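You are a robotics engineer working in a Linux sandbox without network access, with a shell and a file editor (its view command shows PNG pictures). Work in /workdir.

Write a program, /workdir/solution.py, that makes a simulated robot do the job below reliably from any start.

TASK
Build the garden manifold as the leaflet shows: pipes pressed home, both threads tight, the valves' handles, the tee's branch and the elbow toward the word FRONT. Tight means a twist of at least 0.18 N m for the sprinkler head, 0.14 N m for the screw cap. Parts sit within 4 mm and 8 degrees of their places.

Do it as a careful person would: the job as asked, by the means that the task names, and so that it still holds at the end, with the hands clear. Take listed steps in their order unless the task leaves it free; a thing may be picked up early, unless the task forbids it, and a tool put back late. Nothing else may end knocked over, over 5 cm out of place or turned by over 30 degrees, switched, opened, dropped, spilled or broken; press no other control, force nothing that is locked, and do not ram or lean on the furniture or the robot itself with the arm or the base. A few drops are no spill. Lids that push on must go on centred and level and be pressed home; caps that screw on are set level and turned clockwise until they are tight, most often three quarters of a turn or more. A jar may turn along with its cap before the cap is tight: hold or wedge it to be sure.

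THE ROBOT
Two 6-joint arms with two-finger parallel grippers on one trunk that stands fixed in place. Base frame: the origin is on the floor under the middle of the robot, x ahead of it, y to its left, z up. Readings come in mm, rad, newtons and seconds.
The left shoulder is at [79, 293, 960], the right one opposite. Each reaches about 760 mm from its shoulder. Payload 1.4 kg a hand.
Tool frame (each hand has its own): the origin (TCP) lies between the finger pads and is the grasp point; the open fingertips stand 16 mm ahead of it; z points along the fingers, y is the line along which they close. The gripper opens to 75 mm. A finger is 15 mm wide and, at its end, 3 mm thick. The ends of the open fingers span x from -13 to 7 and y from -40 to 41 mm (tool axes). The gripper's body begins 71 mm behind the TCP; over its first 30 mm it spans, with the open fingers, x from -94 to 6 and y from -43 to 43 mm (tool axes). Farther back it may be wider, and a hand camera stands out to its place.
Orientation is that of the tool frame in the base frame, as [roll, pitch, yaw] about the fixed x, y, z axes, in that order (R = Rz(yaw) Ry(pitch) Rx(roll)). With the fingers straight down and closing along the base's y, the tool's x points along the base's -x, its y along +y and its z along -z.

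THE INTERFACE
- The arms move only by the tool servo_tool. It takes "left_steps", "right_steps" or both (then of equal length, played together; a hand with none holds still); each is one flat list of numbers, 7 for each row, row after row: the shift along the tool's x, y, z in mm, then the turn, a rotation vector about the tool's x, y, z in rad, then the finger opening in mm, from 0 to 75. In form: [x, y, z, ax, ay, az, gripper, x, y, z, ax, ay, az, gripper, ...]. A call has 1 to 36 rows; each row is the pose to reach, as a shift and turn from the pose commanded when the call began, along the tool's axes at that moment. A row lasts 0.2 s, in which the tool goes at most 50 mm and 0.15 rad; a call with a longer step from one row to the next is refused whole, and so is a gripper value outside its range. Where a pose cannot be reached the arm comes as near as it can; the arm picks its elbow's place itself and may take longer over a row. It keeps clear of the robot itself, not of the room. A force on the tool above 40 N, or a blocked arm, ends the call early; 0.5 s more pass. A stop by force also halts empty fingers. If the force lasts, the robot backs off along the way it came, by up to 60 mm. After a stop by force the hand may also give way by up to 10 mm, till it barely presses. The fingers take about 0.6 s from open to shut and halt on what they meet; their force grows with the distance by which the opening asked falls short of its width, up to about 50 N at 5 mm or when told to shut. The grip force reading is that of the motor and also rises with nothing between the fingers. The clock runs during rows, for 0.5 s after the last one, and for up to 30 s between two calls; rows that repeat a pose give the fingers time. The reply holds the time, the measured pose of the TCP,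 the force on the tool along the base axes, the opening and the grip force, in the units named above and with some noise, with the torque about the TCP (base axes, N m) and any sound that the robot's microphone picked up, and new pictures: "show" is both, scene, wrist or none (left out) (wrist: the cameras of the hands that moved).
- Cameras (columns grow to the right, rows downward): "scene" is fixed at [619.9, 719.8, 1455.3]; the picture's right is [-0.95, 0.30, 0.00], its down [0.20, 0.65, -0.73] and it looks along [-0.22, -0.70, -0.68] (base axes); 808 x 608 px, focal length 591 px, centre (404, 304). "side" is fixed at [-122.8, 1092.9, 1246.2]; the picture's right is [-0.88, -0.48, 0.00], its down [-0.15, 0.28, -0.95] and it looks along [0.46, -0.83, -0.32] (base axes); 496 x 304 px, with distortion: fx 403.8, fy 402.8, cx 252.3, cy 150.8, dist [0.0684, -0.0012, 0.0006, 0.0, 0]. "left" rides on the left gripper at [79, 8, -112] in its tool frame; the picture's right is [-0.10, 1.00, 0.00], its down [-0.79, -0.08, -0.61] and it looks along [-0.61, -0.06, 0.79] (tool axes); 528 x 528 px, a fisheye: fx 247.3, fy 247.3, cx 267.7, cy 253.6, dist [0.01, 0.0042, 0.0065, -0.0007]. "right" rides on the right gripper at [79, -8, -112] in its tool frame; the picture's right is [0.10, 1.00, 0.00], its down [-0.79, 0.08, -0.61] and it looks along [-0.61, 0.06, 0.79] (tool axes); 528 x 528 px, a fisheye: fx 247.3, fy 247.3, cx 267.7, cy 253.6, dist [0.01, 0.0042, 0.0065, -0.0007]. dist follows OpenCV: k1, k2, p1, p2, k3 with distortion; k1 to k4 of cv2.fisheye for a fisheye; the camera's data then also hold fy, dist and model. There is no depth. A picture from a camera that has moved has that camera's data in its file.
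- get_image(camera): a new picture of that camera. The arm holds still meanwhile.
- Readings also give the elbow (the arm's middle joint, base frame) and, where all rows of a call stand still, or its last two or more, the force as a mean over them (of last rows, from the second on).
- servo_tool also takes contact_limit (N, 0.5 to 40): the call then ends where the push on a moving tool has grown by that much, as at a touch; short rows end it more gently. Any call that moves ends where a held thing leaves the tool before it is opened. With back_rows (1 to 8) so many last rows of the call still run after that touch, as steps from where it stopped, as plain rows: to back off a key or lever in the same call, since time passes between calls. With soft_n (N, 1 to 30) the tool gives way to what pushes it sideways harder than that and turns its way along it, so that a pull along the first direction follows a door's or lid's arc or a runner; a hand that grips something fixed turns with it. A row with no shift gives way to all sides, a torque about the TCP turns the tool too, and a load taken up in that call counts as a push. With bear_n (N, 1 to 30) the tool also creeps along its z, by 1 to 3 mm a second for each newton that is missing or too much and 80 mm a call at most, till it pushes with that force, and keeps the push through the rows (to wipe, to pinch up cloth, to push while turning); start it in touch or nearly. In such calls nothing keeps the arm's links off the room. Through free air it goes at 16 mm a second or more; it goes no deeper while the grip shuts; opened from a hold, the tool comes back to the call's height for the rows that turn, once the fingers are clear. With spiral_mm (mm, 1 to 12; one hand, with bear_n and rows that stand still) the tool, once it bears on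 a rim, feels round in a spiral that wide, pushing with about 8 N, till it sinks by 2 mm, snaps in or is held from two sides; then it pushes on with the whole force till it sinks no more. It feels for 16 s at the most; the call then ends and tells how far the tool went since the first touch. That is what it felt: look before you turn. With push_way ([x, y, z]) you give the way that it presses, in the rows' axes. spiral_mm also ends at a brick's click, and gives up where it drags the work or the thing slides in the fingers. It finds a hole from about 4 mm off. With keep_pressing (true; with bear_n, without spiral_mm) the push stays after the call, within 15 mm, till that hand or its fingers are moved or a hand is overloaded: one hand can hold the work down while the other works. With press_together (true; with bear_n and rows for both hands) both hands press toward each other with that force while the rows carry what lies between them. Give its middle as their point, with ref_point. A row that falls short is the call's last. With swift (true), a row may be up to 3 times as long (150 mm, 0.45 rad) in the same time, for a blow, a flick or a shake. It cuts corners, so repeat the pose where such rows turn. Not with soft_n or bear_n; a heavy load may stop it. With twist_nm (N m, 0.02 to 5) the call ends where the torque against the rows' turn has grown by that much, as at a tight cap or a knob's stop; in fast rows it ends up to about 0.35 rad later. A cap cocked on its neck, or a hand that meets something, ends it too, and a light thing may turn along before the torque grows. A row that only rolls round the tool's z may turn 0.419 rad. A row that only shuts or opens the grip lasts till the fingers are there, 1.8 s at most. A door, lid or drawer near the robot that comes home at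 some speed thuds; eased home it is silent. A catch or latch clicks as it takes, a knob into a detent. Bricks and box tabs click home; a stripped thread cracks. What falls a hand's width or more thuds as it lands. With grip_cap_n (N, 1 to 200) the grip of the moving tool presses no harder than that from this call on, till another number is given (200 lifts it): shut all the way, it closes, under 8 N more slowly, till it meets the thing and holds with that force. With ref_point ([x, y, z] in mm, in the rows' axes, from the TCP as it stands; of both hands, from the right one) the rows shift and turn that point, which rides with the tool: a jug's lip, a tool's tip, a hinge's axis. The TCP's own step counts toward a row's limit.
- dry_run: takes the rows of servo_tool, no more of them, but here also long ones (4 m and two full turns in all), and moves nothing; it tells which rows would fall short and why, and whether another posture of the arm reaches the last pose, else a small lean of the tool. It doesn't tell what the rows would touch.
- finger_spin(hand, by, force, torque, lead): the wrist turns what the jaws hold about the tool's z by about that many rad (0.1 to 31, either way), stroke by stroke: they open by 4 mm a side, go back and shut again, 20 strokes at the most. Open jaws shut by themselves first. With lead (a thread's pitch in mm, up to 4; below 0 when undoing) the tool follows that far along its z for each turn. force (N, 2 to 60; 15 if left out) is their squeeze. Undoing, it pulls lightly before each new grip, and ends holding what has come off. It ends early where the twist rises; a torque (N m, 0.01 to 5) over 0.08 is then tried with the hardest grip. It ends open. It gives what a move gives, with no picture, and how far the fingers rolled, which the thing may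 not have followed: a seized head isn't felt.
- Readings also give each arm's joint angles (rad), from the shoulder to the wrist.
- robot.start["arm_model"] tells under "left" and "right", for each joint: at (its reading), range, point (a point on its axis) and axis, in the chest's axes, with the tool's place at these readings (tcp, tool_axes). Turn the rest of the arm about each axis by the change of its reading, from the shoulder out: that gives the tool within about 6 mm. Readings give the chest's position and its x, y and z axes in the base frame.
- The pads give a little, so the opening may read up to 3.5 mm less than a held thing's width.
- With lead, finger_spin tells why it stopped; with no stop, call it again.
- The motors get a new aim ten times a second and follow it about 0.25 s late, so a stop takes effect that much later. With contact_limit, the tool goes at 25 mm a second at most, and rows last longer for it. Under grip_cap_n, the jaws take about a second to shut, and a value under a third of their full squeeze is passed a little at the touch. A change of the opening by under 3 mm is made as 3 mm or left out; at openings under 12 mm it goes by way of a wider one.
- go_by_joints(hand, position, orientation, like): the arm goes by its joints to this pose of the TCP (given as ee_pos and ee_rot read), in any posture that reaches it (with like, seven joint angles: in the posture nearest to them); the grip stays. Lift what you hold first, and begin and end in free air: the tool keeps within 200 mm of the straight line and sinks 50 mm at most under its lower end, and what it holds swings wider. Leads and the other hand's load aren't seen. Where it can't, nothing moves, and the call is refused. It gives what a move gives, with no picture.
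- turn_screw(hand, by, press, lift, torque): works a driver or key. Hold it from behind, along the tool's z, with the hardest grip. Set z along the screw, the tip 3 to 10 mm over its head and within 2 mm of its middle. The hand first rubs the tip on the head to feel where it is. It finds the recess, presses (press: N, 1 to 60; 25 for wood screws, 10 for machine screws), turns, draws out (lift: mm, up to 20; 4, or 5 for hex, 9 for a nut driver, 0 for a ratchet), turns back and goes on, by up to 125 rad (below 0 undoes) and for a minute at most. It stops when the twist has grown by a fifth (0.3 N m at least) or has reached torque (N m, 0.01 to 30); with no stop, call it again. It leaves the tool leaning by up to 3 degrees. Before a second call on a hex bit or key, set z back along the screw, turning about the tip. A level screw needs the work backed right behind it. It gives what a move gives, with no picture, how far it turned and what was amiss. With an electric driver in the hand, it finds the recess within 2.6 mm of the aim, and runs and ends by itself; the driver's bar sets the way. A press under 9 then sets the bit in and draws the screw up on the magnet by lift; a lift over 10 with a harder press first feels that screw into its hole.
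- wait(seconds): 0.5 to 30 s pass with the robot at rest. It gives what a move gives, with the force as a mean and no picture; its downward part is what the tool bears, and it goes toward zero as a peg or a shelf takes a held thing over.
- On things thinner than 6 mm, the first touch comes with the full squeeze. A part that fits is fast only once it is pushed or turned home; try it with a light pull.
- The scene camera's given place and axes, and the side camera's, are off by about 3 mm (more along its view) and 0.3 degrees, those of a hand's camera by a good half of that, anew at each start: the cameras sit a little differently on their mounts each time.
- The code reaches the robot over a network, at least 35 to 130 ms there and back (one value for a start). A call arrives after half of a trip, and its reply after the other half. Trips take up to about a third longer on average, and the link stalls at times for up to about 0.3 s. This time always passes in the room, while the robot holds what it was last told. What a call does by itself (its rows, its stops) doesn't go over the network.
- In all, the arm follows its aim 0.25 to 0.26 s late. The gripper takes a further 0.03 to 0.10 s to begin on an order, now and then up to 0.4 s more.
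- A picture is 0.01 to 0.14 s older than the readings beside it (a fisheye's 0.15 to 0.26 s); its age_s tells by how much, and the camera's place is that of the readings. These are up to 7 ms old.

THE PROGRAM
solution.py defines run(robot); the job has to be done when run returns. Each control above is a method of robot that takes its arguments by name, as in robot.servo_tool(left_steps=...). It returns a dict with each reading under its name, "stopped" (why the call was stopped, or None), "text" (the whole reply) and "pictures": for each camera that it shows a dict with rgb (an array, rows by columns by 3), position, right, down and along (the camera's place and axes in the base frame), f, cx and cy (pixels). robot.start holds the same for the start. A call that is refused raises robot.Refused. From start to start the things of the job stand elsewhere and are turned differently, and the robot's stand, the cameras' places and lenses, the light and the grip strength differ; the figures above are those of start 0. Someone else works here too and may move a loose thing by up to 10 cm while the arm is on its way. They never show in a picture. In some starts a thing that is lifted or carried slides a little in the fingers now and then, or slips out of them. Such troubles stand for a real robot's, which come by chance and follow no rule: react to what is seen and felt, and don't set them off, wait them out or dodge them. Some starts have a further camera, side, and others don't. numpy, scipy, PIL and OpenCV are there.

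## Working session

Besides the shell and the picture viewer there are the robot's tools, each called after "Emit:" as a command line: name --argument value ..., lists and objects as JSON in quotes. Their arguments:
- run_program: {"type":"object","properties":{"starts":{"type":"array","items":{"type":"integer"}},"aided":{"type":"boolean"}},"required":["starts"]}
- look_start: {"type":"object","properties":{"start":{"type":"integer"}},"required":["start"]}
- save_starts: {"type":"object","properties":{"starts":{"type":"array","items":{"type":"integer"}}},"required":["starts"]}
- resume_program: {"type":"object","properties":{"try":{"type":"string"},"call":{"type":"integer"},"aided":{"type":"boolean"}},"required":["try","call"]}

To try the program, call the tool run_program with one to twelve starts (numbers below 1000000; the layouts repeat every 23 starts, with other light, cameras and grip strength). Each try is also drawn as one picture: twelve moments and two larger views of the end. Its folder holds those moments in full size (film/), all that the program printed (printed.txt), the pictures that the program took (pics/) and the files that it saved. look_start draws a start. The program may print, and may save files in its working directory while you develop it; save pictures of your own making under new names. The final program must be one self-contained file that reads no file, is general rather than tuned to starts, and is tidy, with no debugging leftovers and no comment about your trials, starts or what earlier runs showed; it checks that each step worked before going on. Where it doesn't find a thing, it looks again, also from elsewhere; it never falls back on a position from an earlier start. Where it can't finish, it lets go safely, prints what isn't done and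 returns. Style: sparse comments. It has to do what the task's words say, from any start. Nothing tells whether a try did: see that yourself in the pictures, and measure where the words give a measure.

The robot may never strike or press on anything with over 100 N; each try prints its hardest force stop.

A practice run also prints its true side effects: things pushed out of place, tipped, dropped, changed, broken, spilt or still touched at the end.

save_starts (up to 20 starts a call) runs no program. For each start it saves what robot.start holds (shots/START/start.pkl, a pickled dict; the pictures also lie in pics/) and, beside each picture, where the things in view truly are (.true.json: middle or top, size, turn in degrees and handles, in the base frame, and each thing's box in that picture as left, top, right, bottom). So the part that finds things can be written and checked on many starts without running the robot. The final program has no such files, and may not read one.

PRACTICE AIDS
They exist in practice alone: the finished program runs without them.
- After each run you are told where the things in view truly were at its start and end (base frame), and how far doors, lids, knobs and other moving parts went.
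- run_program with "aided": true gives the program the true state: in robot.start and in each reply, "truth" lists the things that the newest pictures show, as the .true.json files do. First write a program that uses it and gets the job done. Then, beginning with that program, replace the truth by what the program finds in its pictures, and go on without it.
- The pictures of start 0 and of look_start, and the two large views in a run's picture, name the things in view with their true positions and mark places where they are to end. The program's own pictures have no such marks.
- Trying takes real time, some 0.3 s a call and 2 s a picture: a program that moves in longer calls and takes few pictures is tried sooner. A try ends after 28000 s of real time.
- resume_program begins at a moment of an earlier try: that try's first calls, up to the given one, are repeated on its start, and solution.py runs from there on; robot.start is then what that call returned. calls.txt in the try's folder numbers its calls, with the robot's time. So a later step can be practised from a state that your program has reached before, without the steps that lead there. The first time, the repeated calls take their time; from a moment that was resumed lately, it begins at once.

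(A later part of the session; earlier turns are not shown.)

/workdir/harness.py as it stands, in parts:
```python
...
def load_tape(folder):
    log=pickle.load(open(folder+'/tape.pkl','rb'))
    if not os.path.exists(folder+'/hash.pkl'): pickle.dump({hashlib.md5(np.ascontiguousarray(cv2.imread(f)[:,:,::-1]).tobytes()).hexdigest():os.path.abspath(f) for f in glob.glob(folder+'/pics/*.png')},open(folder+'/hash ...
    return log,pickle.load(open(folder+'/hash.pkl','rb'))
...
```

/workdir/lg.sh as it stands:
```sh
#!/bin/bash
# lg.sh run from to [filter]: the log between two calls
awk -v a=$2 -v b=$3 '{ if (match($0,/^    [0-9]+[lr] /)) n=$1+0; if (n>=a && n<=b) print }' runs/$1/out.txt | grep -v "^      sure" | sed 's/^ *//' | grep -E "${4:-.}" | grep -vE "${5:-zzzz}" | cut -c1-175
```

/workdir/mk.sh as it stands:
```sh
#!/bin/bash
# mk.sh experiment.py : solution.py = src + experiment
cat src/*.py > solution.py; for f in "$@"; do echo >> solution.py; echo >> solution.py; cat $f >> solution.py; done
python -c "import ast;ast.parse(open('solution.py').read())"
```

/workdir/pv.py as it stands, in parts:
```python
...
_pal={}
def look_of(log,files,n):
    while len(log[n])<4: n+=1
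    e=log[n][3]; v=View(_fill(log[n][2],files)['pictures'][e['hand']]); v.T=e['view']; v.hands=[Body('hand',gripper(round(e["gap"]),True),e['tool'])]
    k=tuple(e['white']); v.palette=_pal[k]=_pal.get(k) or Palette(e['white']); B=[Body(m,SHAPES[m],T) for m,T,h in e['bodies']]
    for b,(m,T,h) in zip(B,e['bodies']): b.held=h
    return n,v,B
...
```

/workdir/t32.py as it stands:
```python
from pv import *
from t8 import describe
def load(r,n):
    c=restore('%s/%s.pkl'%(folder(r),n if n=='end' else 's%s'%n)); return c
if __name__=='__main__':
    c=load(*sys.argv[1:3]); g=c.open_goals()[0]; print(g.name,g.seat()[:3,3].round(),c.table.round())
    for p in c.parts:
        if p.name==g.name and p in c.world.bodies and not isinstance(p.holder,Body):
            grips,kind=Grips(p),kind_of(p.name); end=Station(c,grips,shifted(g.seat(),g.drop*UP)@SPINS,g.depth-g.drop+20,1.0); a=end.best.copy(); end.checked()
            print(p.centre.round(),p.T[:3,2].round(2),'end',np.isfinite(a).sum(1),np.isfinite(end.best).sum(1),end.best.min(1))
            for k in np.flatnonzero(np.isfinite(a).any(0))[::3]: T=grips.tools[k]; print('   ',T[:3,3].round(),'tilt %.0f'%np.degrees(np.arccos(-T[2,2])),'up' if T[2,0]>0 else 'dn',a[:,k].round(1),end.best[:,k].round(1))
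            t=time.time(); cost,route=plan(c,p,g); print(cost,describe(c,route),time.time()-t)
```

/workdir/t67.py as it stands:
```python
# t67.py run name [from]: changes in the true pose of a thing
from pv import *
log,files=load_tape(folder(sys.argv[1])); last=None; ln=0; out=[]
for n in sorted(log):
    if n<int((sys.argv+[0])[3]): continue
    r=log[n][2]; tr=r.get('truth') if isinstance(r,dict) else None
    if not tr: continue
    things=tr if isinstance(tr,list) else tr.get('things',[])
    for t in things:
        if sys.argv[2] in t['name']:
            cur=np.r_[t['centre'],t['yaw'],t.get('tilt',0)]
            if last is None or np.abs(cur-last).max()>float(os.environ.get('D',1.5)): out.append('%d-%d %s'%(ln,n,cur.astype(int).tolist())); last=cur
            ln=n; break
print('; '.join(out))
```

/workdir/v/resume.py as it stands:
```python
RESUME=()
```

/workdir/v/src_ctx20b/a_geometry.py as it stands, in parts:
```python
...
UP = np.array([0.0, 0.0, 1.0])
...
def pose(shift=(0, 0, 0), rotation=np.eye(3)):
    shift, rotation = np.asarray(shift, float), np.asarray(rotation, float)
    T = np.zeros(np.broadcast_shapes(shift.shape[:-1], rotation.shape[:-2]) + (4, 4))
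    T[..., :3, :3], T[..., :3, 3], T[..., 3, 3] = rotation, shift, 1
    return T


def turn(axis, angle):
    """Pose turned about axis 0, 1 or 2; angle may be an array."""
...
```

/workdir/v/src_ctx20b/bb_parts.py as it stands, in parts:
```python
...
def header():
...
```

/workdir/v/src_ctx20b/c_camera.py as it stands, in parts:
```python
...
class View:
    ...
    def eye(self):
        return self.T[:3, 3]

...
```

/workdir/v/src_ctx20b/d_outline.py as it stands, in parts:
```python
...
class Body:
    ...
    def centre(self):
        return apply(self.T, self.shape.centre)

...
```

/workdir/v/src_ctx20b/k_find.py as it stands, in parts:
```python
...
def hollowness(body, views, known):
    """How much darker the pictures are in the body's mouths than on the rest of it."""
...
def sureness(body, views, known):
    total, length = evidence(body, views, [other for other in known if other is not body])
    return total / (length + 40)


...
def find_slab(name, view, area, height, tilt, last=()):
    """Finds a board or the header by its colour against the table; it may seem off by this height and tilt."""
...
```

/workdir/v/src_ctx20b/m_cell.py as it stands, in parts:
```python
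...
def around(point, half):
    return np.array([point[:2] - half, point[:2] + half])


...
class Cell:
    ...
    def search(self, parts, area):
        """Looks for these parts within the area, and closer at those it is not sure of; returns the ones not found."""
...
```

```bash
cd /workdir && ./lg.sh 039_start252 249 262 | cut -c1-230; python t67.py 039_start246 "red-handled stop valve" 2>&1 | tr ';' '\n' | tail -8 | tr '\n' ';'; echo; python t67.py 039_start239 "stop end" 2>&1 | tr ';' '\n' | tail -22| tr '\n' ';'; echo; python t67.py 039_start244 "rubber washer" 2>&1 | tr ';' '\n' | tail -6| tr '\n' ';'; echo; ./lg.sh 039_start244 420 433 | cut -c1-170
```

```text
249l _go2<enter g20.7 F(-3 2 -0) Tz0.02 miss(0.8 -0.2 9.0) lean0.7
250l touch<enter g20.7 F(-2 1 -1) Tz0.01 miss(1.9 0.3 6.8) lean1.1
251l _go2<enter g20.7 F(2 -1 -1) Tz-0.01 miss(-9.8 9.8 -18.2) lean4.1
252l watch<review g20.7 F(2 -2 -1) Tz0.01 miss(0.3 2.1 -6.9) lean2.2 hand(10.2 -0.0 11.5) s37 T(-1.1 -1.7 17.2) t0 y-141.0 |3 T(1.0 -1.3 0.5) t0 y-84.0
253r second_look<watch g75.0 F(0 -1 0) Tz-0.03 miss(0.5 1.7 -7.0) lean2.5 hand(10.1 -0.0 11.9) s5 T(-7.6 3.5 7.4) t1 y-141.0 |65 T(0.4 -1.1 0.5) t0 y-84.0
likeliest 0.36 vs 0.18 (2) apart 15  T(-7.6 3.5 7.4) t1 y-141.0 ->  T(-1.5 -2.7 -0.5) t1 y-141.0
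254l watch<review g20.7 F(2 -1 1) Tz0.03 miss(-1.1 3.6 9.6) lean2.3 hand(12.4 0.8 0.8) s54 T(-6.6 1.5 -9.2) t1 y-141.0 |4 T(0.1 -1.4 0.6) t0 y-84.0
255r second_look<watch g75.0 F(0 0 -0) Tz-0.01 miss(-0.9 3.4 9.6) lean2.2 hand(12.2 0.8 0.9) s3 T(-6.8 1.6 -9.2) t1 y-141.0 |64 T(0.1 -1.5 0.6) t0 y-84.0
256l _go2<enter g20.7 F(0 0 2) Tz-0.01 miss(-5.7 8.1 10.7) lean0.9 hand(12.1 0.7 1.0) s54 T(-6.9 3.1 -10.3) t2 y-141.0 |4 T(0.0 -1.5 0.6) t0 y-84.0
257r second_look<enter g75.0 F(-1 0 0) Tz0.00 miss(-6.5 8.7 11.2) lean0.5 hand(11.9 0.7 0.6) s10 T(-6.8 3.0 -10.7) t2 y-141.0 |64 T(-0.0 -1.5 0.6) t0 y-84.0
!!TROUBLE enter 257 out of reach of the left arm
Trying again: out of reach of the left arm.
>recover #257 t=627 
258l _go2<recover g20.7 F(-1 -0 -1) Tz0.02 miss(-11.8 13.1 25.4) lean0.8
260l travel<park g20.7 F(-0 0 -0) Tz0.03
261r travel<park g75.0 F(0 -0 -1) Tz-0.03
>find_header #261 t=642 
262l travel<try_view g20.7 F(-0 -0 0) Tz-0.02 hand(11.5 0.7 0.5) s44 T(9.8 -3.9 -7.3) t20 y-106.0
 1330-1331 [560, 8, 866, 179, 0]; 1344-1345 [559, 9, 866, -174, 1]; 1351-1352 [560, 8, 866, -177, 0]; 1355-1356 [559, 8, 866, -171, 1]; 1366-1367 [557, 8, 866, -164, 1]; 1376-1377 [557, 8, 866, -157, 1]; 1445-1446 [557, 7, 866, -159, 0]; 1447-1448 [560, 8, 866, -180, 0];
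 870-871 [495, -121, 995, -40, 173]; 871-872 [495, -121, 997, -40, 173]; 872-873 [498, -120, 992, -40, 173]; 874-875 [495, -122, 1003, -41, 173]; 877-878 [497, -120, 1004, -40, 173]; 879-880 [495, -121, 993, -40, 173]; 881-882 [498, -121, 992, -40, 174]; 883-884 [496, -122, 995, -40, 173]; 886-887 [499, -121, 992, -40, 175]; 888-889 [497, -121, 997, -40, 174]; 889-890 [495, -122, 996, -40, 173]; 891-892 [498, -121, 992, -40, 175]; 893-894 [495, -121, 1003, -40, 174]; 898-899 [496, -123, 1006, -41, 166]; 900-901 [497, -121, 1005, -41, 168]; 901-902 [495, -122, 1005, -41, 168]; 902-903 [496, -122, 1003, -41, 167]; 903-904 [496, -121, 995, -41, 167]; 904-905 [503, -120, 993, -41, 170]; 907-908 [501, -120, 992, -41, 170]; 910-911 [333, -286, 756, -67, 154]; 911-912 [222, 132, 15, -31, 0];
 420-421 [521, 129, 917, -13, 19]; 422-423 [522, 130, 913, -13, 20]; 424-425 [514, 140, 903, 12, 48]; 425-426 [512, 142, 899, 26, 67]; 724-725 [516, 171, 779, 149, 138]; 725-726 [411, 235, 745, 152, 90];
420l second_look<watch g74.8 F(-2 -1 -2) Tz0.04 miss(3.1 -2.6 18.7) lean18.0 hand(7.8 -13.0 13.1) s47 T(0.1 1.6 0.7) t18 y-12.0 |71 T(1.2 1.2 1.2) t0 y-90.0
421r _go2<hook_on g2.7 F(2 1 0) Tz0.00 miss(0.2 -1.7 7.6) lean19.6 hand(7.7 -12.9 13.2) s37 T(-0.0 1.8 0.8) t19 y-13.0 |56 T(1.1 1.2 1.2) t0 y-90.0
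422l second_look<hook_on g74.8 F(-2 -0 -1) Tz0.04 miss(0.7 -1.4 7.4) lean19.7 hand(7.3 -12.9 13.7) s43 T(-0.5 1.4 1.0) t19 y-13.0 |62 T(1.1 1.2 1.2) t0 y-90.0
423r touch<hook_on g2.7 F(-0 1 1) Tz-0.02 miss(1.6 -0.4 2.9) lean20.1
>seat_washer #423 t=1006 
424r touch<seat_washer g2.7 F(1 -2 3) Tz-0.02 miss(0.0 2.8 2.6) lean20.5
425r touch<seat_washer g0.0 F(0 -1 -0) Tz-0.03 miss(-8.3 5.8 -16.1) lean20.3 STOP stopped in row 4 (right hand): the held thing left the tool; the commanded pose is now t
426r _go2<seat_washer g0.0 F(-1 0 -1) Tz-0.02 miss(3.0 4.2 17.2) lean10.1
427r touch<seat_washer g0.0 F(1 3 1) Tz0.03 miss(4.4 5.9 13.1) lean10.3
428r _go2<seat_washer g0.0 F(-1 -1 -1) Tz0.05 miss(6.2 8.8 29.4) lean10.8
>leave #428 t=1014 
429r touch<relax g0.0 F(-2 -2 0) Tz0.03 miss(6.4 7.9 33.6) lean10.8
430r let_go<leave g16.0 F(-3 -2 0) Tz0.00 miss(-0.2 -0.0 -13.7) lean0.7
431r _go2<let_go g16.0 F(3 2 0) Tz0.01 miss(-0.2 -0.1 -14.1) lean0.6 s16 T(-8.4 12.7 4.5) t67 y26.0 |61 T(1.1 1.1 1.2) t0 y-90.0
432l second_look<leave g74.8 F(0 -0 0) Tz0.03 miss(-0.2 -0.0 -14.2) lean0.6 s13 T(-8.7 12.7 4.5) t67 y26.0 |52 T(0.6 1.1 1.2) t0 y-90.0
fitted washer False sure -5 miss (-0.2 -0.0 -14.2) askew 0.0  T(-8.7 12.7 4.5) t67 y26.0 |  T(0.6 1.1 1.2) t0 y-90.0
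(raised: the washer is not seen in its place)
!!TROUBLE leave 432 the washer is not seen in its place
Trying again: the washer is not seen in its place.
>recover #432 t=1020 
433r recover<install g44.9 F(3 1 1) Tz-0.03 miss(-0.2 -0.0 -14.2) lean0.6
```

```bash
cd /workdir && ./lg.sh 039_start239 836 912 "" "standby|second_look" | cut -c1-165 | awk 'NR<14 || NR>44'
```

```text
fitted elbow True sure 51 miss (-0.4 0.0 -23.4) askew 0.0  T(-3.8 2.3 0.3) t1 y-92.0 |  T(0.3 1.3 1.2) t0 y-93.0
>install #836 t=1884 == stop end
>grab #836 t=1884 stop end R at(314 -286 736) axis(0.8 -0.6 -0.1) tilt19 reach268 grip(-7 0 17) cost0.4 play16
>reach_for #836 t=1884 
837l travel<park g74.9 F(-1 -1 -1) Tz0.00
838r travel<reach_for g41.9 F(0 1 1) Tz0.00 s40 T(-0.4 3.5 -0.8) t90 y-124.0
839r _go2<reach_for g41.9 F(-0 -0 -0) Tz-0.01 s43 T(-0.5 3.5 -0.8) t90 y-124.0
840r _go2<close_in g41.9 F(1 -1 0) Tz0.00 s48 T(-0.5 3.5 -0.8) t90 y-124.0
841r pinch<grasp g25.9 F(-0 -0 2) Tz0.01
842r pinch<grasp g25.9 F(1 -0 2) Tz-0.01
843r _go2<take g25.9 F(-1 0 -2) Tz0.01
844r watch<take g25.9 F(0 1 -0) Tz0.01 hand(0.2 0.3 6.9) s44 T(-1.8 3.3 -1.5) t90 y-124.0
likeliest 0.27 vs 0.26 (1) apart 18  T(-1.8 3.3 -1.5) t90 y-124.0 ->  T(-6.3 5.6 10.5) t90 y-124.0
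880r _go2<enter g25.9 F(0 -0 1) Tz-0.04 miss(-1.4 0.1 1.9) lean1.4
881r _go2<enter g25.9 F(-1 1 -0) Tz0.01 miss(-0.2 -0.2 2.3) lean1.4
882r touch<enter g25.9 F(0 -1 1) Tz0.01 miss(1.8 0.2 0.8) lean0.6
883r touch<enter g25.9 F(1 0 5) Tz-0.02 miss(1.5 1.0 0.2) lean0.6
884r _go2<enter g25.9 F(-0 0 1) Tz0.02 miss(-0.1 -1.0 3.7) lean1.0
885r _go2<enter g25.9 F(1 1 1) Tz0.00 miss(-0.7 -1.4 3.8) lean1.1
886r _go2<enter g25.9 F(-0 0 1) Tz0.02 miss(0.6 -0.1 3.7) lean0.7
887r touch<enter g25.9 F(-0 1 1) Tz-0.01 miss(2.7 1.2 1.1) lean0.5
888r touch<enter g25.9 F(1 -1 5) Tz0.01 miss(2.5 0.8 -0.0) lean0.5
889r _go2<enter g25.9 F(0 -1 1) Tz0.05 miss(0.2 0.4 5.8) lean0.9
890r _go2<enter g25.9 F(1 0 0) Tz-0.02 miss(-2.4 -0.1 4.6) lean1.1
891r _go2<enter g25.9 F(1 1 2) Tz-0.03 miss(-0.5 -0.2 4.5) lean1.0
892r touch<enter g25.9 F(-0 -0 2) Tz0.01 miss(2.1 -0.1 0.7) lean0.5
893r touch<enter g25.9 F(0 0 4) Tz-0.01 miss(1.6 0.5 -0.3) lean0.6
894r _go2<enter g25.9 F(-0 -0 -1) Tz-0.02 miss(-0.9 -0.7 11.5) lean1.0
895r watch<review g25.9 F(0 0 -2) Tz0.00 miss(-1.3 -0.2 14.8) lean2.5 hand(1.6 -0.0 4.3) s26 T(-3.4 2.4 -2.6) t174 y-40.0 |82 T(0.6 0.7 1.2) t0 y-93.0
likeliest 0.22 vs 0.14 (2) apart 13  T(-4.0 2.0 -2.5) t174 y-40.0 ->  T(-3.9 2.2 8.5) t174 y-40.0
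897r watch<review g25.9 F(-0 1 -1) Tz-0.02 miss(1.4 1.6 4.2) lean8.1 hand(11.5 -0.1 9.5) s45 T(-3.2 2.0 8.1) t174 y-40.0 |80 T(0.5 0.6 1.2) t0 y-93.0
899r _go2<enter g25.9 F(0 -1 -0) Tz-0.02 miss(-0.9 -2.1 6.6) lean0.7 hand(11.9 -0.0 9.6) s25 T(-2.6 2.4 8.7) t166 y-41.0 |56 T(0.3 0.5 1.2) t0 y-93.0
901r _go2<enter g25.9 F(1 1 0) Tz0.02 miss(0.5 0.6 5.9) lean0.9
902r _go2<enter g25.9 F(-0 -0 0) Tz0.02 miss(-1.7 -0.6 4.9) lean0.9
903r _go2<enter g25.9 F(-0 -0 0) Tz-0.02 miss(-1.8 -0.0 3.5) lean1.2
904r touch<enter g25.9 F(0 0 1) Tz-0.01 miss(-1.0 -0.6 -4.3) lean1.2
>press_home #904 t=2022 
905r touch<sink g25.9 F(-3 -2 6) Tz0.03 miss(6.1 2.3 -8.0) lean1.7
906r review_guided<sink g25.9 F(-4 -1 4) Tz0.02 miss(0.8 0.0 -8.0) lean2.2 hand(13.8 0.1 7.4) s21 T(0.3 2.4 10.3) t170 y-41.0 |77 T(0.4 -0.1 1.2) t0 y-93.0
908r pulse12<press g25.9 F(-2 -2 4) Tz0.01 miss(-0.1 0.0 -8.8) lean2.5
909r pulse16<press g25.9 F(-4 -2 4) Tz0.02 miss(0.2 0.1 -8.7) lean2.3
>leave #909 t=2033 
910r touch<relax g25.9 F(-0 -1 3) Tz0.05 miss(0.7 -0.8 -8.0) lean2.2
911r let_go<leave g41.9 F(1 0 1) Tz0.02 miss(-0.6 0.0 -8.0) lean1.5 HEARD thud
912r _go2<let_go g41.9 F(0 0 0) Tz-0.01 miss(-0.7 0.4 -8.3) lean1.2 s29 T(-277.5 254.6 -967.5) t0 y-31.0 |79 T(0.5 0.5 1.2) t0 y-92.0 HEARD thud, thud, thud, thud
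```

```bash
cd /workdir && ./mk.sh harness.py v/resume.py trace.py; cat > t90.py <<'EOF'
from t32 import *
import re,pv
for d in sorted(glob.glob('runs/03[79]_*'))[int(sys.argv[1])::2]:
    s=open(d+'/out.txt').read(); log,files=load_tape(d); out=''
    for name in ('stop end','screw cap'):
        m=re.search(r'== %s\n.*?>enter #(\d+)'%name,s,re.S)
        if not m: continue
        n=int(m[1]); rest=s[m.end():]
        calls=[int(x) for x in re.findall(r'^ +(\d+)[lr] (?:watch<review|second_look<watch)',rest,re.M)[:2]]
        r=[]
        for k in calls:
            _,v,B=look_of(log,files,k); b=[x for x in B if x.name==name]
            if not b: continue
            b=b[0]; known=[x for x in B if x is not b]; f=Body(name,b.shape,b.T@pose(2*b.shape.centre[2]*UP)@turn(1,np.pi))
            r.append('%4.0f/%4.0f'%(hollowness(b,[v],known),hollowness(f,[v],known)))
        out+=' | %s %s'%(name,' '.join(r))
    print(d[5:],out,flush=True); pv._pal.clear()
EOF
(timeout 200 python t90.py 0 > /tmp/o0.txt 2>&1 &); timeout 200 python t90.py 1 > /tmp/o1.txt 2>&1; sleep 2; cat /tmp/o0.txt /tmp/o1.txt | cut -c1-120; python - <<'EOF'
import pickle
log=pickle.load(open('/workdir/runs/039_start252/tape.pkl','rb'))
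for n in (240,249,250,251,252,256,258,259):
    r=log[n][2]; print(n,r['left_joint angles'],r['left_ee_pos'],[l for l in r['text'].split('\n') if not l.startswith(('left_','right_','clock','chest','truth','[','{',' '))][:3])
EOF
```

```text
037_start207  | stop end    0/   0    0/  -6 | screw cap    0/  14    0/   2
037_start210  | screw cap    0/  37    0/   1
037_start212  | stop end    0/  45    0/   2 | screw cap    0/   4    0/   7
037_start215  | stop end    0/  -4    0/   0 | screw cap    0/  22    0/   3
037_start220  | stop end    0/   8    0/   0 | screw cap    0/  11    0/   5
037_start226  | stop end    0/   0    0/ -12 | screw cap    0/  26    0/   7
039_start232  | stop end  -19/   0    0/   0 | screw cap    0/  39    0/  -5
039_start239  | stop end  -31/   0    0/   0 | screw cap    0/  31    0/   0
039_start241  | stop end    0/  28    0/   0 | screw cap    0/  24    0/   5
039_start245  | stop end    0/  24    0/   1 | screw cap    0/ -13    0/  11
039_start247  | stop end    0/  53    0/   0 | screw cap    0/  32    0/ -12
037_start208  | stop end    0/  34    0/   0 | screw cap    0/  43    0/   4
037_start211  | stop end    0/   0    0/   0 | screw cap    0/  45    0/   4
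037_start214  | stop end    0/ -57    0/ -34 | screw cap    0/  36    0/  -0
037_start219  | stop end   12/   0    0/   0 | screw cap    0/  36    0/   1
037_start223  | stop end    0/ -25    0/   1 | screw cap    0/  45    0/   1
037_start228  | stop end   -4/   0    0/   0 | screw cap    0/  41    0/   2
039_start236  | stop end    0/  48    0/   0 | screw cap    0/  20    0/   5
039_start240  | stop end    0/  42    0/   1 | screw cap    0/  32    0/   5
039_start244  | stop end    0/  37    0/   2 | screw cap    0/  34    0/   7
039_start246  | stop end    0/ -10    0/   0 | screw cap    0/  45    0/   1
039_start248  | stop end    0/   2    0/   0 | screw cap    0/ -19    0/  -5
039_start252  | stop end    0/ -24    0/   0 | screw cap    0/  42    0/   2
240 [0.672, 1.035, 0.0, 0.843, 0.681, 1.555, -0.033] [523.9, -71.2, 853.1] ["left joints allow a turn about the tool's z of: [2.094, -2.094]"]
249 [0.667, 1.157, 0.0, 0.545, 0.922, 1.546, -0.035] [524.8, -68.9, 863.1] ["left joints allow a turn about the tool's z of: [1.92, -2.094]"]
250 [0.67, 1.121, 0.0, 0.63, 0.86, 1.546, -0.035] [523.5, -70.1, 860.6] ["left joints allow a turn about the tool's z of: [1.92, -2.094]"]
251 [0.67, 1.276, 0.0, 0.367, 1.059, 1.55, -0.033] [516.7, -64.2, 843.4] ["left joints allow a turn about the tool's z of: [2.094, -2.094]"]
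252 [0.67, 1.26, 0.0, 0.367, 1.047, 1.55, -0.033] [520.2, -66.8, 852.5] ["left joints allow a turn about the tool's z of: [2.094, -2.094]"]
256 [0.672, 1.271, 0.0, 0.316, 1.079, 1.557, -0.04] [520.8, -67.1, 860.7] ["left joints allow a turn about the tool's z of: [1.92, -2.094]"]
258 [0.667, 1.234, 0.0, 0.325, 1.114, 1.555, -0.038] [517.8, -60.7, 875.6] ["left joints allow a turn about the tool's z of: [1.92, -2.094]"]
259 [-0.075, 0.545, 0.0, 1.408, 0.763, 1.56, 0.016] [524.2, 332.6, 913.1] ["left joints allow a turn about the tool's z of: [2.094, -2.094]"]
```

```bash
cd /workdir && ./lg.sh 039_start240 361 395 ">|find|searched|raised" | cut -c1-150 | head -14; ./lg.sh 039_start246 1196 1385 ">grab|>set_down|>enter|TROUB|fitted (red|elbow)|>press|turn_part|searched" | cut -c1-150 | head -70; grep -n "JOINT_LOW" -B1 -A1 src/e_kinematics.py | head; sed -n 14,50p src/e_kinematics.py
```

```text
(raised: the right arm was stopped on its way)
>recover #361 t=870 
>find_header #363 t=874 
>inspect #364 t=880 
>seek #366 t=894 
>search 366 ['blue valve'] [[446.0, -421.0], [716.0, -151.0]]
find blue (581 -268)39
find blue (581 -268)38 blue (579 -243)-9
searched 31s 372 missing [] blue (581 -268 742)(-0.1 1.0 -0.1)
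>shove #372 t=922 
(raised: no way to bring the blue valve to its place)
>recover #372 t=922 
>find_header #374 t=957 
>inspect #375 t=963 
!!TROUBLE enter 1197 the elbow does not go into its place
!!TROUBLE find_header 1202 the header was not found
fitted red valve True sure 46 miss (-0.3 -0.0 -23.7) askew -1.6  T(-2.0 1.2 1.3) t0 y-90.0 |  T(0.6 1.3 1.2) t0 y-88.0
>set_down #1209 t=2891 elbow R at(396 -142 733) axis(0.9 0.5 0.0) tilt37 reach398 grip(-3 -10 27) cost1.6 play16
searched 16s 1221 missing [] elbow(429 -139 734)(-0.5 0.9 -0.0)
>grab #1221 t=2938 elbow R at(399 -142 734) axis(0.9 0.5 -0.0) tilt20 reach384 grip(-6 0 10) cost0.4 play16
>set_down #1228 t=2959 elbow R at(413 113 733) axis(0.0 1.0 0.0) tilt22 reach551 grip(-7 0 11) cost0.5 play16
>grab #1234 t=2974 elbow L at(416 112 734) axis(0.0 1.0 0.0) tilt29 reach395 grip(-6 0 16) cost0.6 play16
>enter #1242 t=2996 
>press_home #1254 t=3030 
fitted elbow True sure 41 miss (-0.3 -0.0 -23.3) askew 127.3  T(-0.4 0.7 0.3) t1 y40.0 |  T(1.3 1.9 1.5) t0 y-88.0
>grab #1261 t=3041 elbow L at(561 -3 919) axis(0.0 0.0 1.0) tilt44 reach585 grip(0 0 24) cost0.7 play16
1270l touch<turn_part g26.0 F(-2 1 -2) Tz0.02 miss(1.0 -1.2 -20.3) lean0.5 askew95.3
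fitted elbow True sure 49 miss (-0.4 -0.1 -22.6) askew 100.6  T(-6.2 1.9 -0.6) t2 y13.0 |  T(-3.4 3.6 1.3) t0 y-88.0
>grab #1274 t=3072 elbow L at(566 -4 920) axis(0.0 0.0 1.0) tilt51 reach597 grip(-3 -13 30) cost1.0 play16
1282l touch<turn_part g52.5 F(0 1 3) Tz0.05 miss(-1.2 0.9 -18.8) lean0.9 askew8.8
1284l touch<turn_part g52.5 F(2 -1 0) Tz0.01 miss(1.1 0.6 -16.9) lean0.9 askew0.3
fitted elbow True sure 19 miss (-0.3 -0.0 -22.9) askew 3.5  T(-3.3 1.6 -0.3) t2 y-87.0 |  T(0.4 1.6 1.3) t0 y-88.0
>grab #1289 t=3107 stop end R at(565 -464 729) axis(-0.0 0.0 1.0) tilt37 reach526 grip(-4 0 21) cost0.4 play16
>enter #1299 t=3128 
>press_home #1309 t=3154 
fitted elbow True sure 47 miss (-0.3 0.0 -23.0) askew 0.8  T(-2.0 0.5 0.0) t2 y-87.0 |  T(1.5 0.8 1.5) t0 y-88.0
fitted red valve True sure 47 miss (-0.3 0.0 -23.8) askew -93.3  T(-0.1 2.3 1.8) t0 y-179.0 |  T(1.5 0.8 1.5) t0 y-88.0
>press_home #1328 t=3227 
>grab #1328 t=3227 red valve R at(560 -2 825) axis(0.0 0.0 1.0) tilt89 reach576 grip(7 -0 70) cost1.4 play16
fitted red valve True sure 44 miss (-0.3 -0.0 -23.9) askew -93.3  T(-0.5 2.2 2.1) t0 y179.0 |  T(1.1 0.8 1.7) t0 y-88.0
>grab #1338 t=3264 red valve R at(560 -2 825) axis(0.0 0.0 1.0) tilt89 reach576 grip(7 -0 70) cost1.4 play16
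1345r touch<turn_part g26.3 F(-1 0 1) Tz-0.02 miss(-0.4 1.2 -24.0) lean0.9 askew-86.5
fitted red valve True sure 45 miss (-0.3 -0.0 -23.8) askew -87.6  T(-0.7 2.0 2.2) t0 y-175.0 |  T(1.1 0.6 1.7) t0 y-88.0
>grab #1349 t=3292 red valve R at(560 -2 825) axis(0.0 0.0 1.0) tilt89 reach576 grip(7 -0 70) cost1.4 play16
1356r touch<turn_part g26.3 F(1 1 0) Tz0.00 miss(-1.5 0.9 -23.8) lean0.9 askew-81.0
fitted red valve True sure 44 miss (-0.3 -0.0 -23.8) askew -83.4  T(-0.0 1.8 2.2) t0 y-171.0 |  T(1.3 0.4 1.8) t0 y-88.0
>grab #1360 t=3319 red valve R at(560 -1 825) axis(0.0 0.0 1.0) tilt89 reach576 grip(7 -0 70) cost1.4 play16
1367r touch<turn_part g26.3 F(0 1 -0) Tz0.00 miss(-1.2 0.5 -24.0) lean0.9 askew-76.9
fitted red valve True sure 43 miss (-0.3 -0.0 -23.7) askew -76.1  T(-0.3 2.2 2.2) t0 y-164.0 |  T(1.1 0.6 1.9) t0 y-88.0
>grab #1371 t=3347 red valve R at(560 -2 825) axis(0.0 0.0 1.0) tilt89 reach576 grip(7 -0 70) cost1.5 play16
1377r touch<turn_part g26.3 F(-0 -0 1) Tz-0.03 miss(-0.4 1.1 -24.3) lean1.0 askew-69.5
fitted red valve True sure 41 miss (-0.3 -0.0 -23.6) askew -69.6  T(-0.2 2.5 2.1) t0 y-158.0 |  T(1.2 0.7 1.9) t0 y-88.0
!!TROUBLE regrip 1381 no way to take hold of the red valve
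!!TROUBLE find_header 1385 the header was not found
5-SIDES = {'left': 1.0, 'right': -1.0}
6:JOINT_LOW = np.array([-2.5, -1.536, 0.30, -1.536, -1.536, -2.059])
7-JOINT_HIGH = np.array([2.5, 2.059, 3.054, 1.536, 1.536, 2.059])
--
40-                  np.arcsin(np.clip(-M[..., 1, 2], -1, 1)), np.arctan2(M[..., 1, 0], M[..., 1, 1])], -1)
41:    margin = np.minimum(q - JOINT_LOW, JOINT_HIGH - q).min(-1)
42-    return q, np.minimum(margin, np.where(cos < 1, bend - 0.2, 0.8 - cos))
def shoulder(hand):
    return np.array([60.0, 300 * SIDES[hand], 960.0])


def links(hand, q):
    """Frames of the six joints and of the tool."""
    q = np.asarray(q, float) + [0, 0, 0, -np.pi, 0, 0]
    steps = (shoulder(hand), (20, 0, 0), (0, 0, UPPER_ARM), (-60, 0, 245), (0, 0, -74), (0, 0, 0))
    frames = [np.eye(4)]
    for k in range(6):
        frames.append(frames[-1] @ pose(steps[k]) @ turn(JOINT_AXES[k], q[..., k]))
    return frames[1:] + [frames[-1] @ WRIST_TO_TOOL]


def solve_joints(hand, T):
    """Joint angles for tool poses, and how far each pose is inside the arm's limits (rad)."""
    wrist = T @ inverse(WRIST_TO_TOOL)
    x, y, z = np.moveaxis(wrist[..., :3, 3] - shoulder(hand), -1, 0)
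    bearing = np.arctan2(y, x)
    M = turn(2, -bearing) @ wrist
    pitch = np.arctan2(M[..., 0, 2], M[..., 2, 2])
    r, z = np.hypot(x, y) - 20 + 74 * np.sin(pitch), z + 74 * np.cos(pitch)
    cos = (r * r + z * z - UPPER_ARM ** 2 - FOREARM ** 2) / (2 * UPPER_ARM * FOREARM)
    bend = np.arccos(np.clip(cos, -1, 1))
    lean = np.arctan2(r, z) - np.arctan2(FOREARM * np.sin(bend), UPPER_ARM + FOREARM * np.cos(bend))
    q = np.stack([bearing, lean, bend + FOREARM_BEND, pitch + np.pi - lean - bend - FOREARM_BEND,
                  np.arcsin(np.clip(-M[..., 1, 2], -1, 1)), np.arctan2(M[..., 1, 0], M[..., 1, 1])], -1)
    margin = np.minimum(q - JOINT_LOW, JOINT_HIGH - q).min(-1)
    return q, np.minimum(margin, np.where(cos < 1, bend - 0.2, 0.8 - cos))


def jacobian(hand, q):
    """Shift of the TCP and turn of the tool for each joint's turn."""
    frames = links(hand, q)
    axes = np.array([frame[:3, k] for frame, k in zip(frames, JOINT_AXES)])
    return np.c_[np.cross(axes, frames[6][:3, 3] - np.array(frames)[:6, :3, 3]), axes].T
```

```bash
cd /workdir && cat > t91.py <<'EOF'
import re,glob,pickle,collections
att=collections.defaultdict(list); elb=[]; shallow=[]
for d in sorted(glob.glob('runs/03[4579]_*')):
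    s=open(d+'/out.txt').read(); log=pickle.load(open(d+'/tape.pkl','rb'))
    for blk in s.split('>install')[1:]:
        name=re.search(r'== (.*)',blk)[1]
        for e in re.split(r'>enter',blk)[1:]:
            body=re.split(r'\n *(?:>|!!)',e,1); ok='>press_home' in e[len(body[0]):len(body[0])+20] or '>screw' in e[len(body[0]):len(body[0])+20]
            n=len(re.findall(r'_go2<enter .*hand\(',body[0]))
            att[name].append(n if ok else -n)
            q=[log[int(k)][2][{'l':'left','r':'right'}[h]+'_joint angles'][3] for k,h in re.findall(r'^ +(\d+)([lr]) (?:touch|_go2)<enter',body[0],re.M)]
            if q: elb.append((round(min(q),2),d[-3:],name[:5],n if ok else -n))
        if 'pipe' not in name and name not in('washer','screw cap','sprinkler head'):
            for m in re.finditer(r'>leave #(\d+).*\n.*?miss\(\S+ \S+ (\S+)\)',blk):
                if float(m[2])>-17: shallow.append((d[-3:],name[:5],m[1],float(m[2])))
for k,v in att.items(): print(k,sorted(collections.Counter(v).items()))
print(sorted(elb)[:22]); print(shallow)
EOF
python t91.py; cat > t92.py <<'EOF'
from t32 import *
for r,sn,calls in (('039_start246',1371,(1384,1385,1200,1201,1202)),('039_start252',None,(800,801))):
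    d='runs/'+r; log,files=load_tape(d); sn=sn or max(k for k in (int(os.path.basename(f)[1:-4]) for f in glob.glob(d+'/s[0-9]*.pkl')) if k<800); c=load(r,sn)
    for k in calls:
        if len(log[k])<4: continue
        _,v,B=look_of(log,files,k); b=find_slab('header',v,around(c.header.T[:3,3],110),5,1.5,[c.header.T])
        print(r,k,round(b.sureness,2),round(sureness(b,[v],[]),2),b.T[:3,3].round(),c.header.T[:3,3].round(),round(b.T[:3,0]@c.header.T[:3,0],2),v.eye.round())
EOF
timeout 200 python t92.py; ./lg.sh 039_start246 1381 1386 | cut -c1-100
```

```text
screw cap [(1, 41), (2, 1), (3, 3), (6, 1)]
long pipe [(-3, 2), (-1, 1), (1, 87), (2, 4), (4, 1)]
short pipe [(1, 88), (2, 4)]
adaptor [(-8, 1), (0, 1), (1, 42), (2, 4)]
blue valve [(0, 3), (1, 44), (2, 1)]
red valve [(1, 46)]
tee [(-8, 1), (0, 2), (1, 42), (2, 2), (3, 1)]
stub pipe [(0, 2), (1, 133), (2, 1)]
hose tail [(0, 11), (1, 40), (2, 1), (3, 3)]
elbow [(-8, 6), (0, 1), (1, 43), (2, 1), (5, 1)]
stop end [(-8, 2), (1, 39), (2, 2), (4, 2)]
sprinkler head [(-8, 1), (-1, 3), (1, 40), (6, 1)]
[(0.27, '248', 'blue ', 1), (0.32, '252', 'long ', -3), (0.34, '200', 'blue ', 1), (0.41, '172', 'long ', -1), (0.45, '172', 'long ', -3), (0.49, '177', 'blue ', 1), (0.54, '223', 'long ', 1), (0.58, '197', 'red v', 1), (0.58, '246', 'stub ', 1), (0.6, '177', 'hose ', 1), (0.6, '184', 'elbow', 1), (0.6, '220', 'elbow', 1), (0.6, '232', 'short', 1), (0.61, '173', 'sprin', 1), (0.62, '226', 'long ', 1), (0.64, '162', 'elbow', 1), (0.64, '164', 'elbow', 1), (0.64, '179', 'short', 1), (0.65, '172', 'elbow', 1), (0.65, '200', 'red v', 1), (0.66, '223', 'blue ', 1), (0.67, '172', 'red v', 1)]
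[('184', 'elbow', '1112', -11.3), ('192', 'adapt', '342', -9.5), ('205', 'stop ', '1100', -10.7), ('212', 'elbow', '1002', -4.1), ('226', 'stop ', '869', -7.4), ('226', 'stop ', '885', -7.9), ('226', 'stop ', '899', -9.2), ('232', 'stop ', '830', -9.5), ('239', 'stop ', '909', -8.0), ('240', 'tee', '573', -3.1), ('246', 'elbow', '1271', -16.6), ('247', 'tee', '618', -10.1), ('252', 'adapt', '586', -9.0), ('252', 'elbow', '1010', -16.7)]
1381r _go2<let_go g42.1 F(1 0 0) Tz0.00 miss(-0.3 0.1 -23.4) lean0.8 askew-70.3 s56 T(-0.3 2.2 2.0) 
fitted red valve True sure 41 miss (-0.3 -0.0 -23.6) askew -69.6  T(-0.2 2.5 2.1) t0 y-158.0 |  T(1.
(raised: no way to take hold of the red valve)
!!TROUBLE regrip 1381 no way to take hold of the red valve
Trying again: no way to take hold of the red valve.
>recover #1381 t=3374 
1382r travel<park g42.1 F(0 -0 -0) Tz0.01 miss(-0.3 -0.0 -23.6) lean0.8 askew-69.6
>find_header #1382 t=3397 
1383l travel<try_view g74.9 F(0 0 1) Tz-0.04
1384l travel<try_view g74.9 F(1 -0 -1) Tz0.02
1385l travel<try_view g74.9 F(-1 2 0) Tz-0.03
(raised: the header was not found)
!!TROUBLE find_header 1385 the header was not found
Trying again: the header was not found.
>recover #1385 t=3412 
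1386l travel<park g74.9 F(1 2 0) Tz0.01 miss(-0.3 -0.0 -23.6) lean0.8 askew-69.6
>find_header #1386 t=3419 /workdir/t91.py:8: DeprecationWarning: 'maxsplit' is passed as positional argument
  body=re.split(r'\n *(?:>|!!)',e,1); ok='>press_home' in e[len(body[0]):len(body[0])+20] or '>screw' in e[len(body[0]):len(body[0])+20]
Traceback (most recent call last):
  File "/workdir/t92.py", line 3, in <module>
    d='runs/'+r; log,files=load_tape(d); sn=sn or max(k for k in (int(os.path.basename(f)[1:-4]) for f in glob.glob(d+'/s[0-9]*.pkl')) if k<800); c=load(r,sn)
                                                                                                                                                    ~~~~^^^^^^
  File "/workdir/t32.py", line 4, in load
    c=restore('%s/%s.pkl'%(folder(r),n if n=='end' else 's%s'%n)); return c
  File "<string>", line 47, in restore
  File "<string>", line 43, in restore
FileNotFoundError: [Errno 2] No such file or directory: '/workdir/runs/039_start246/s1371.pkl'
```

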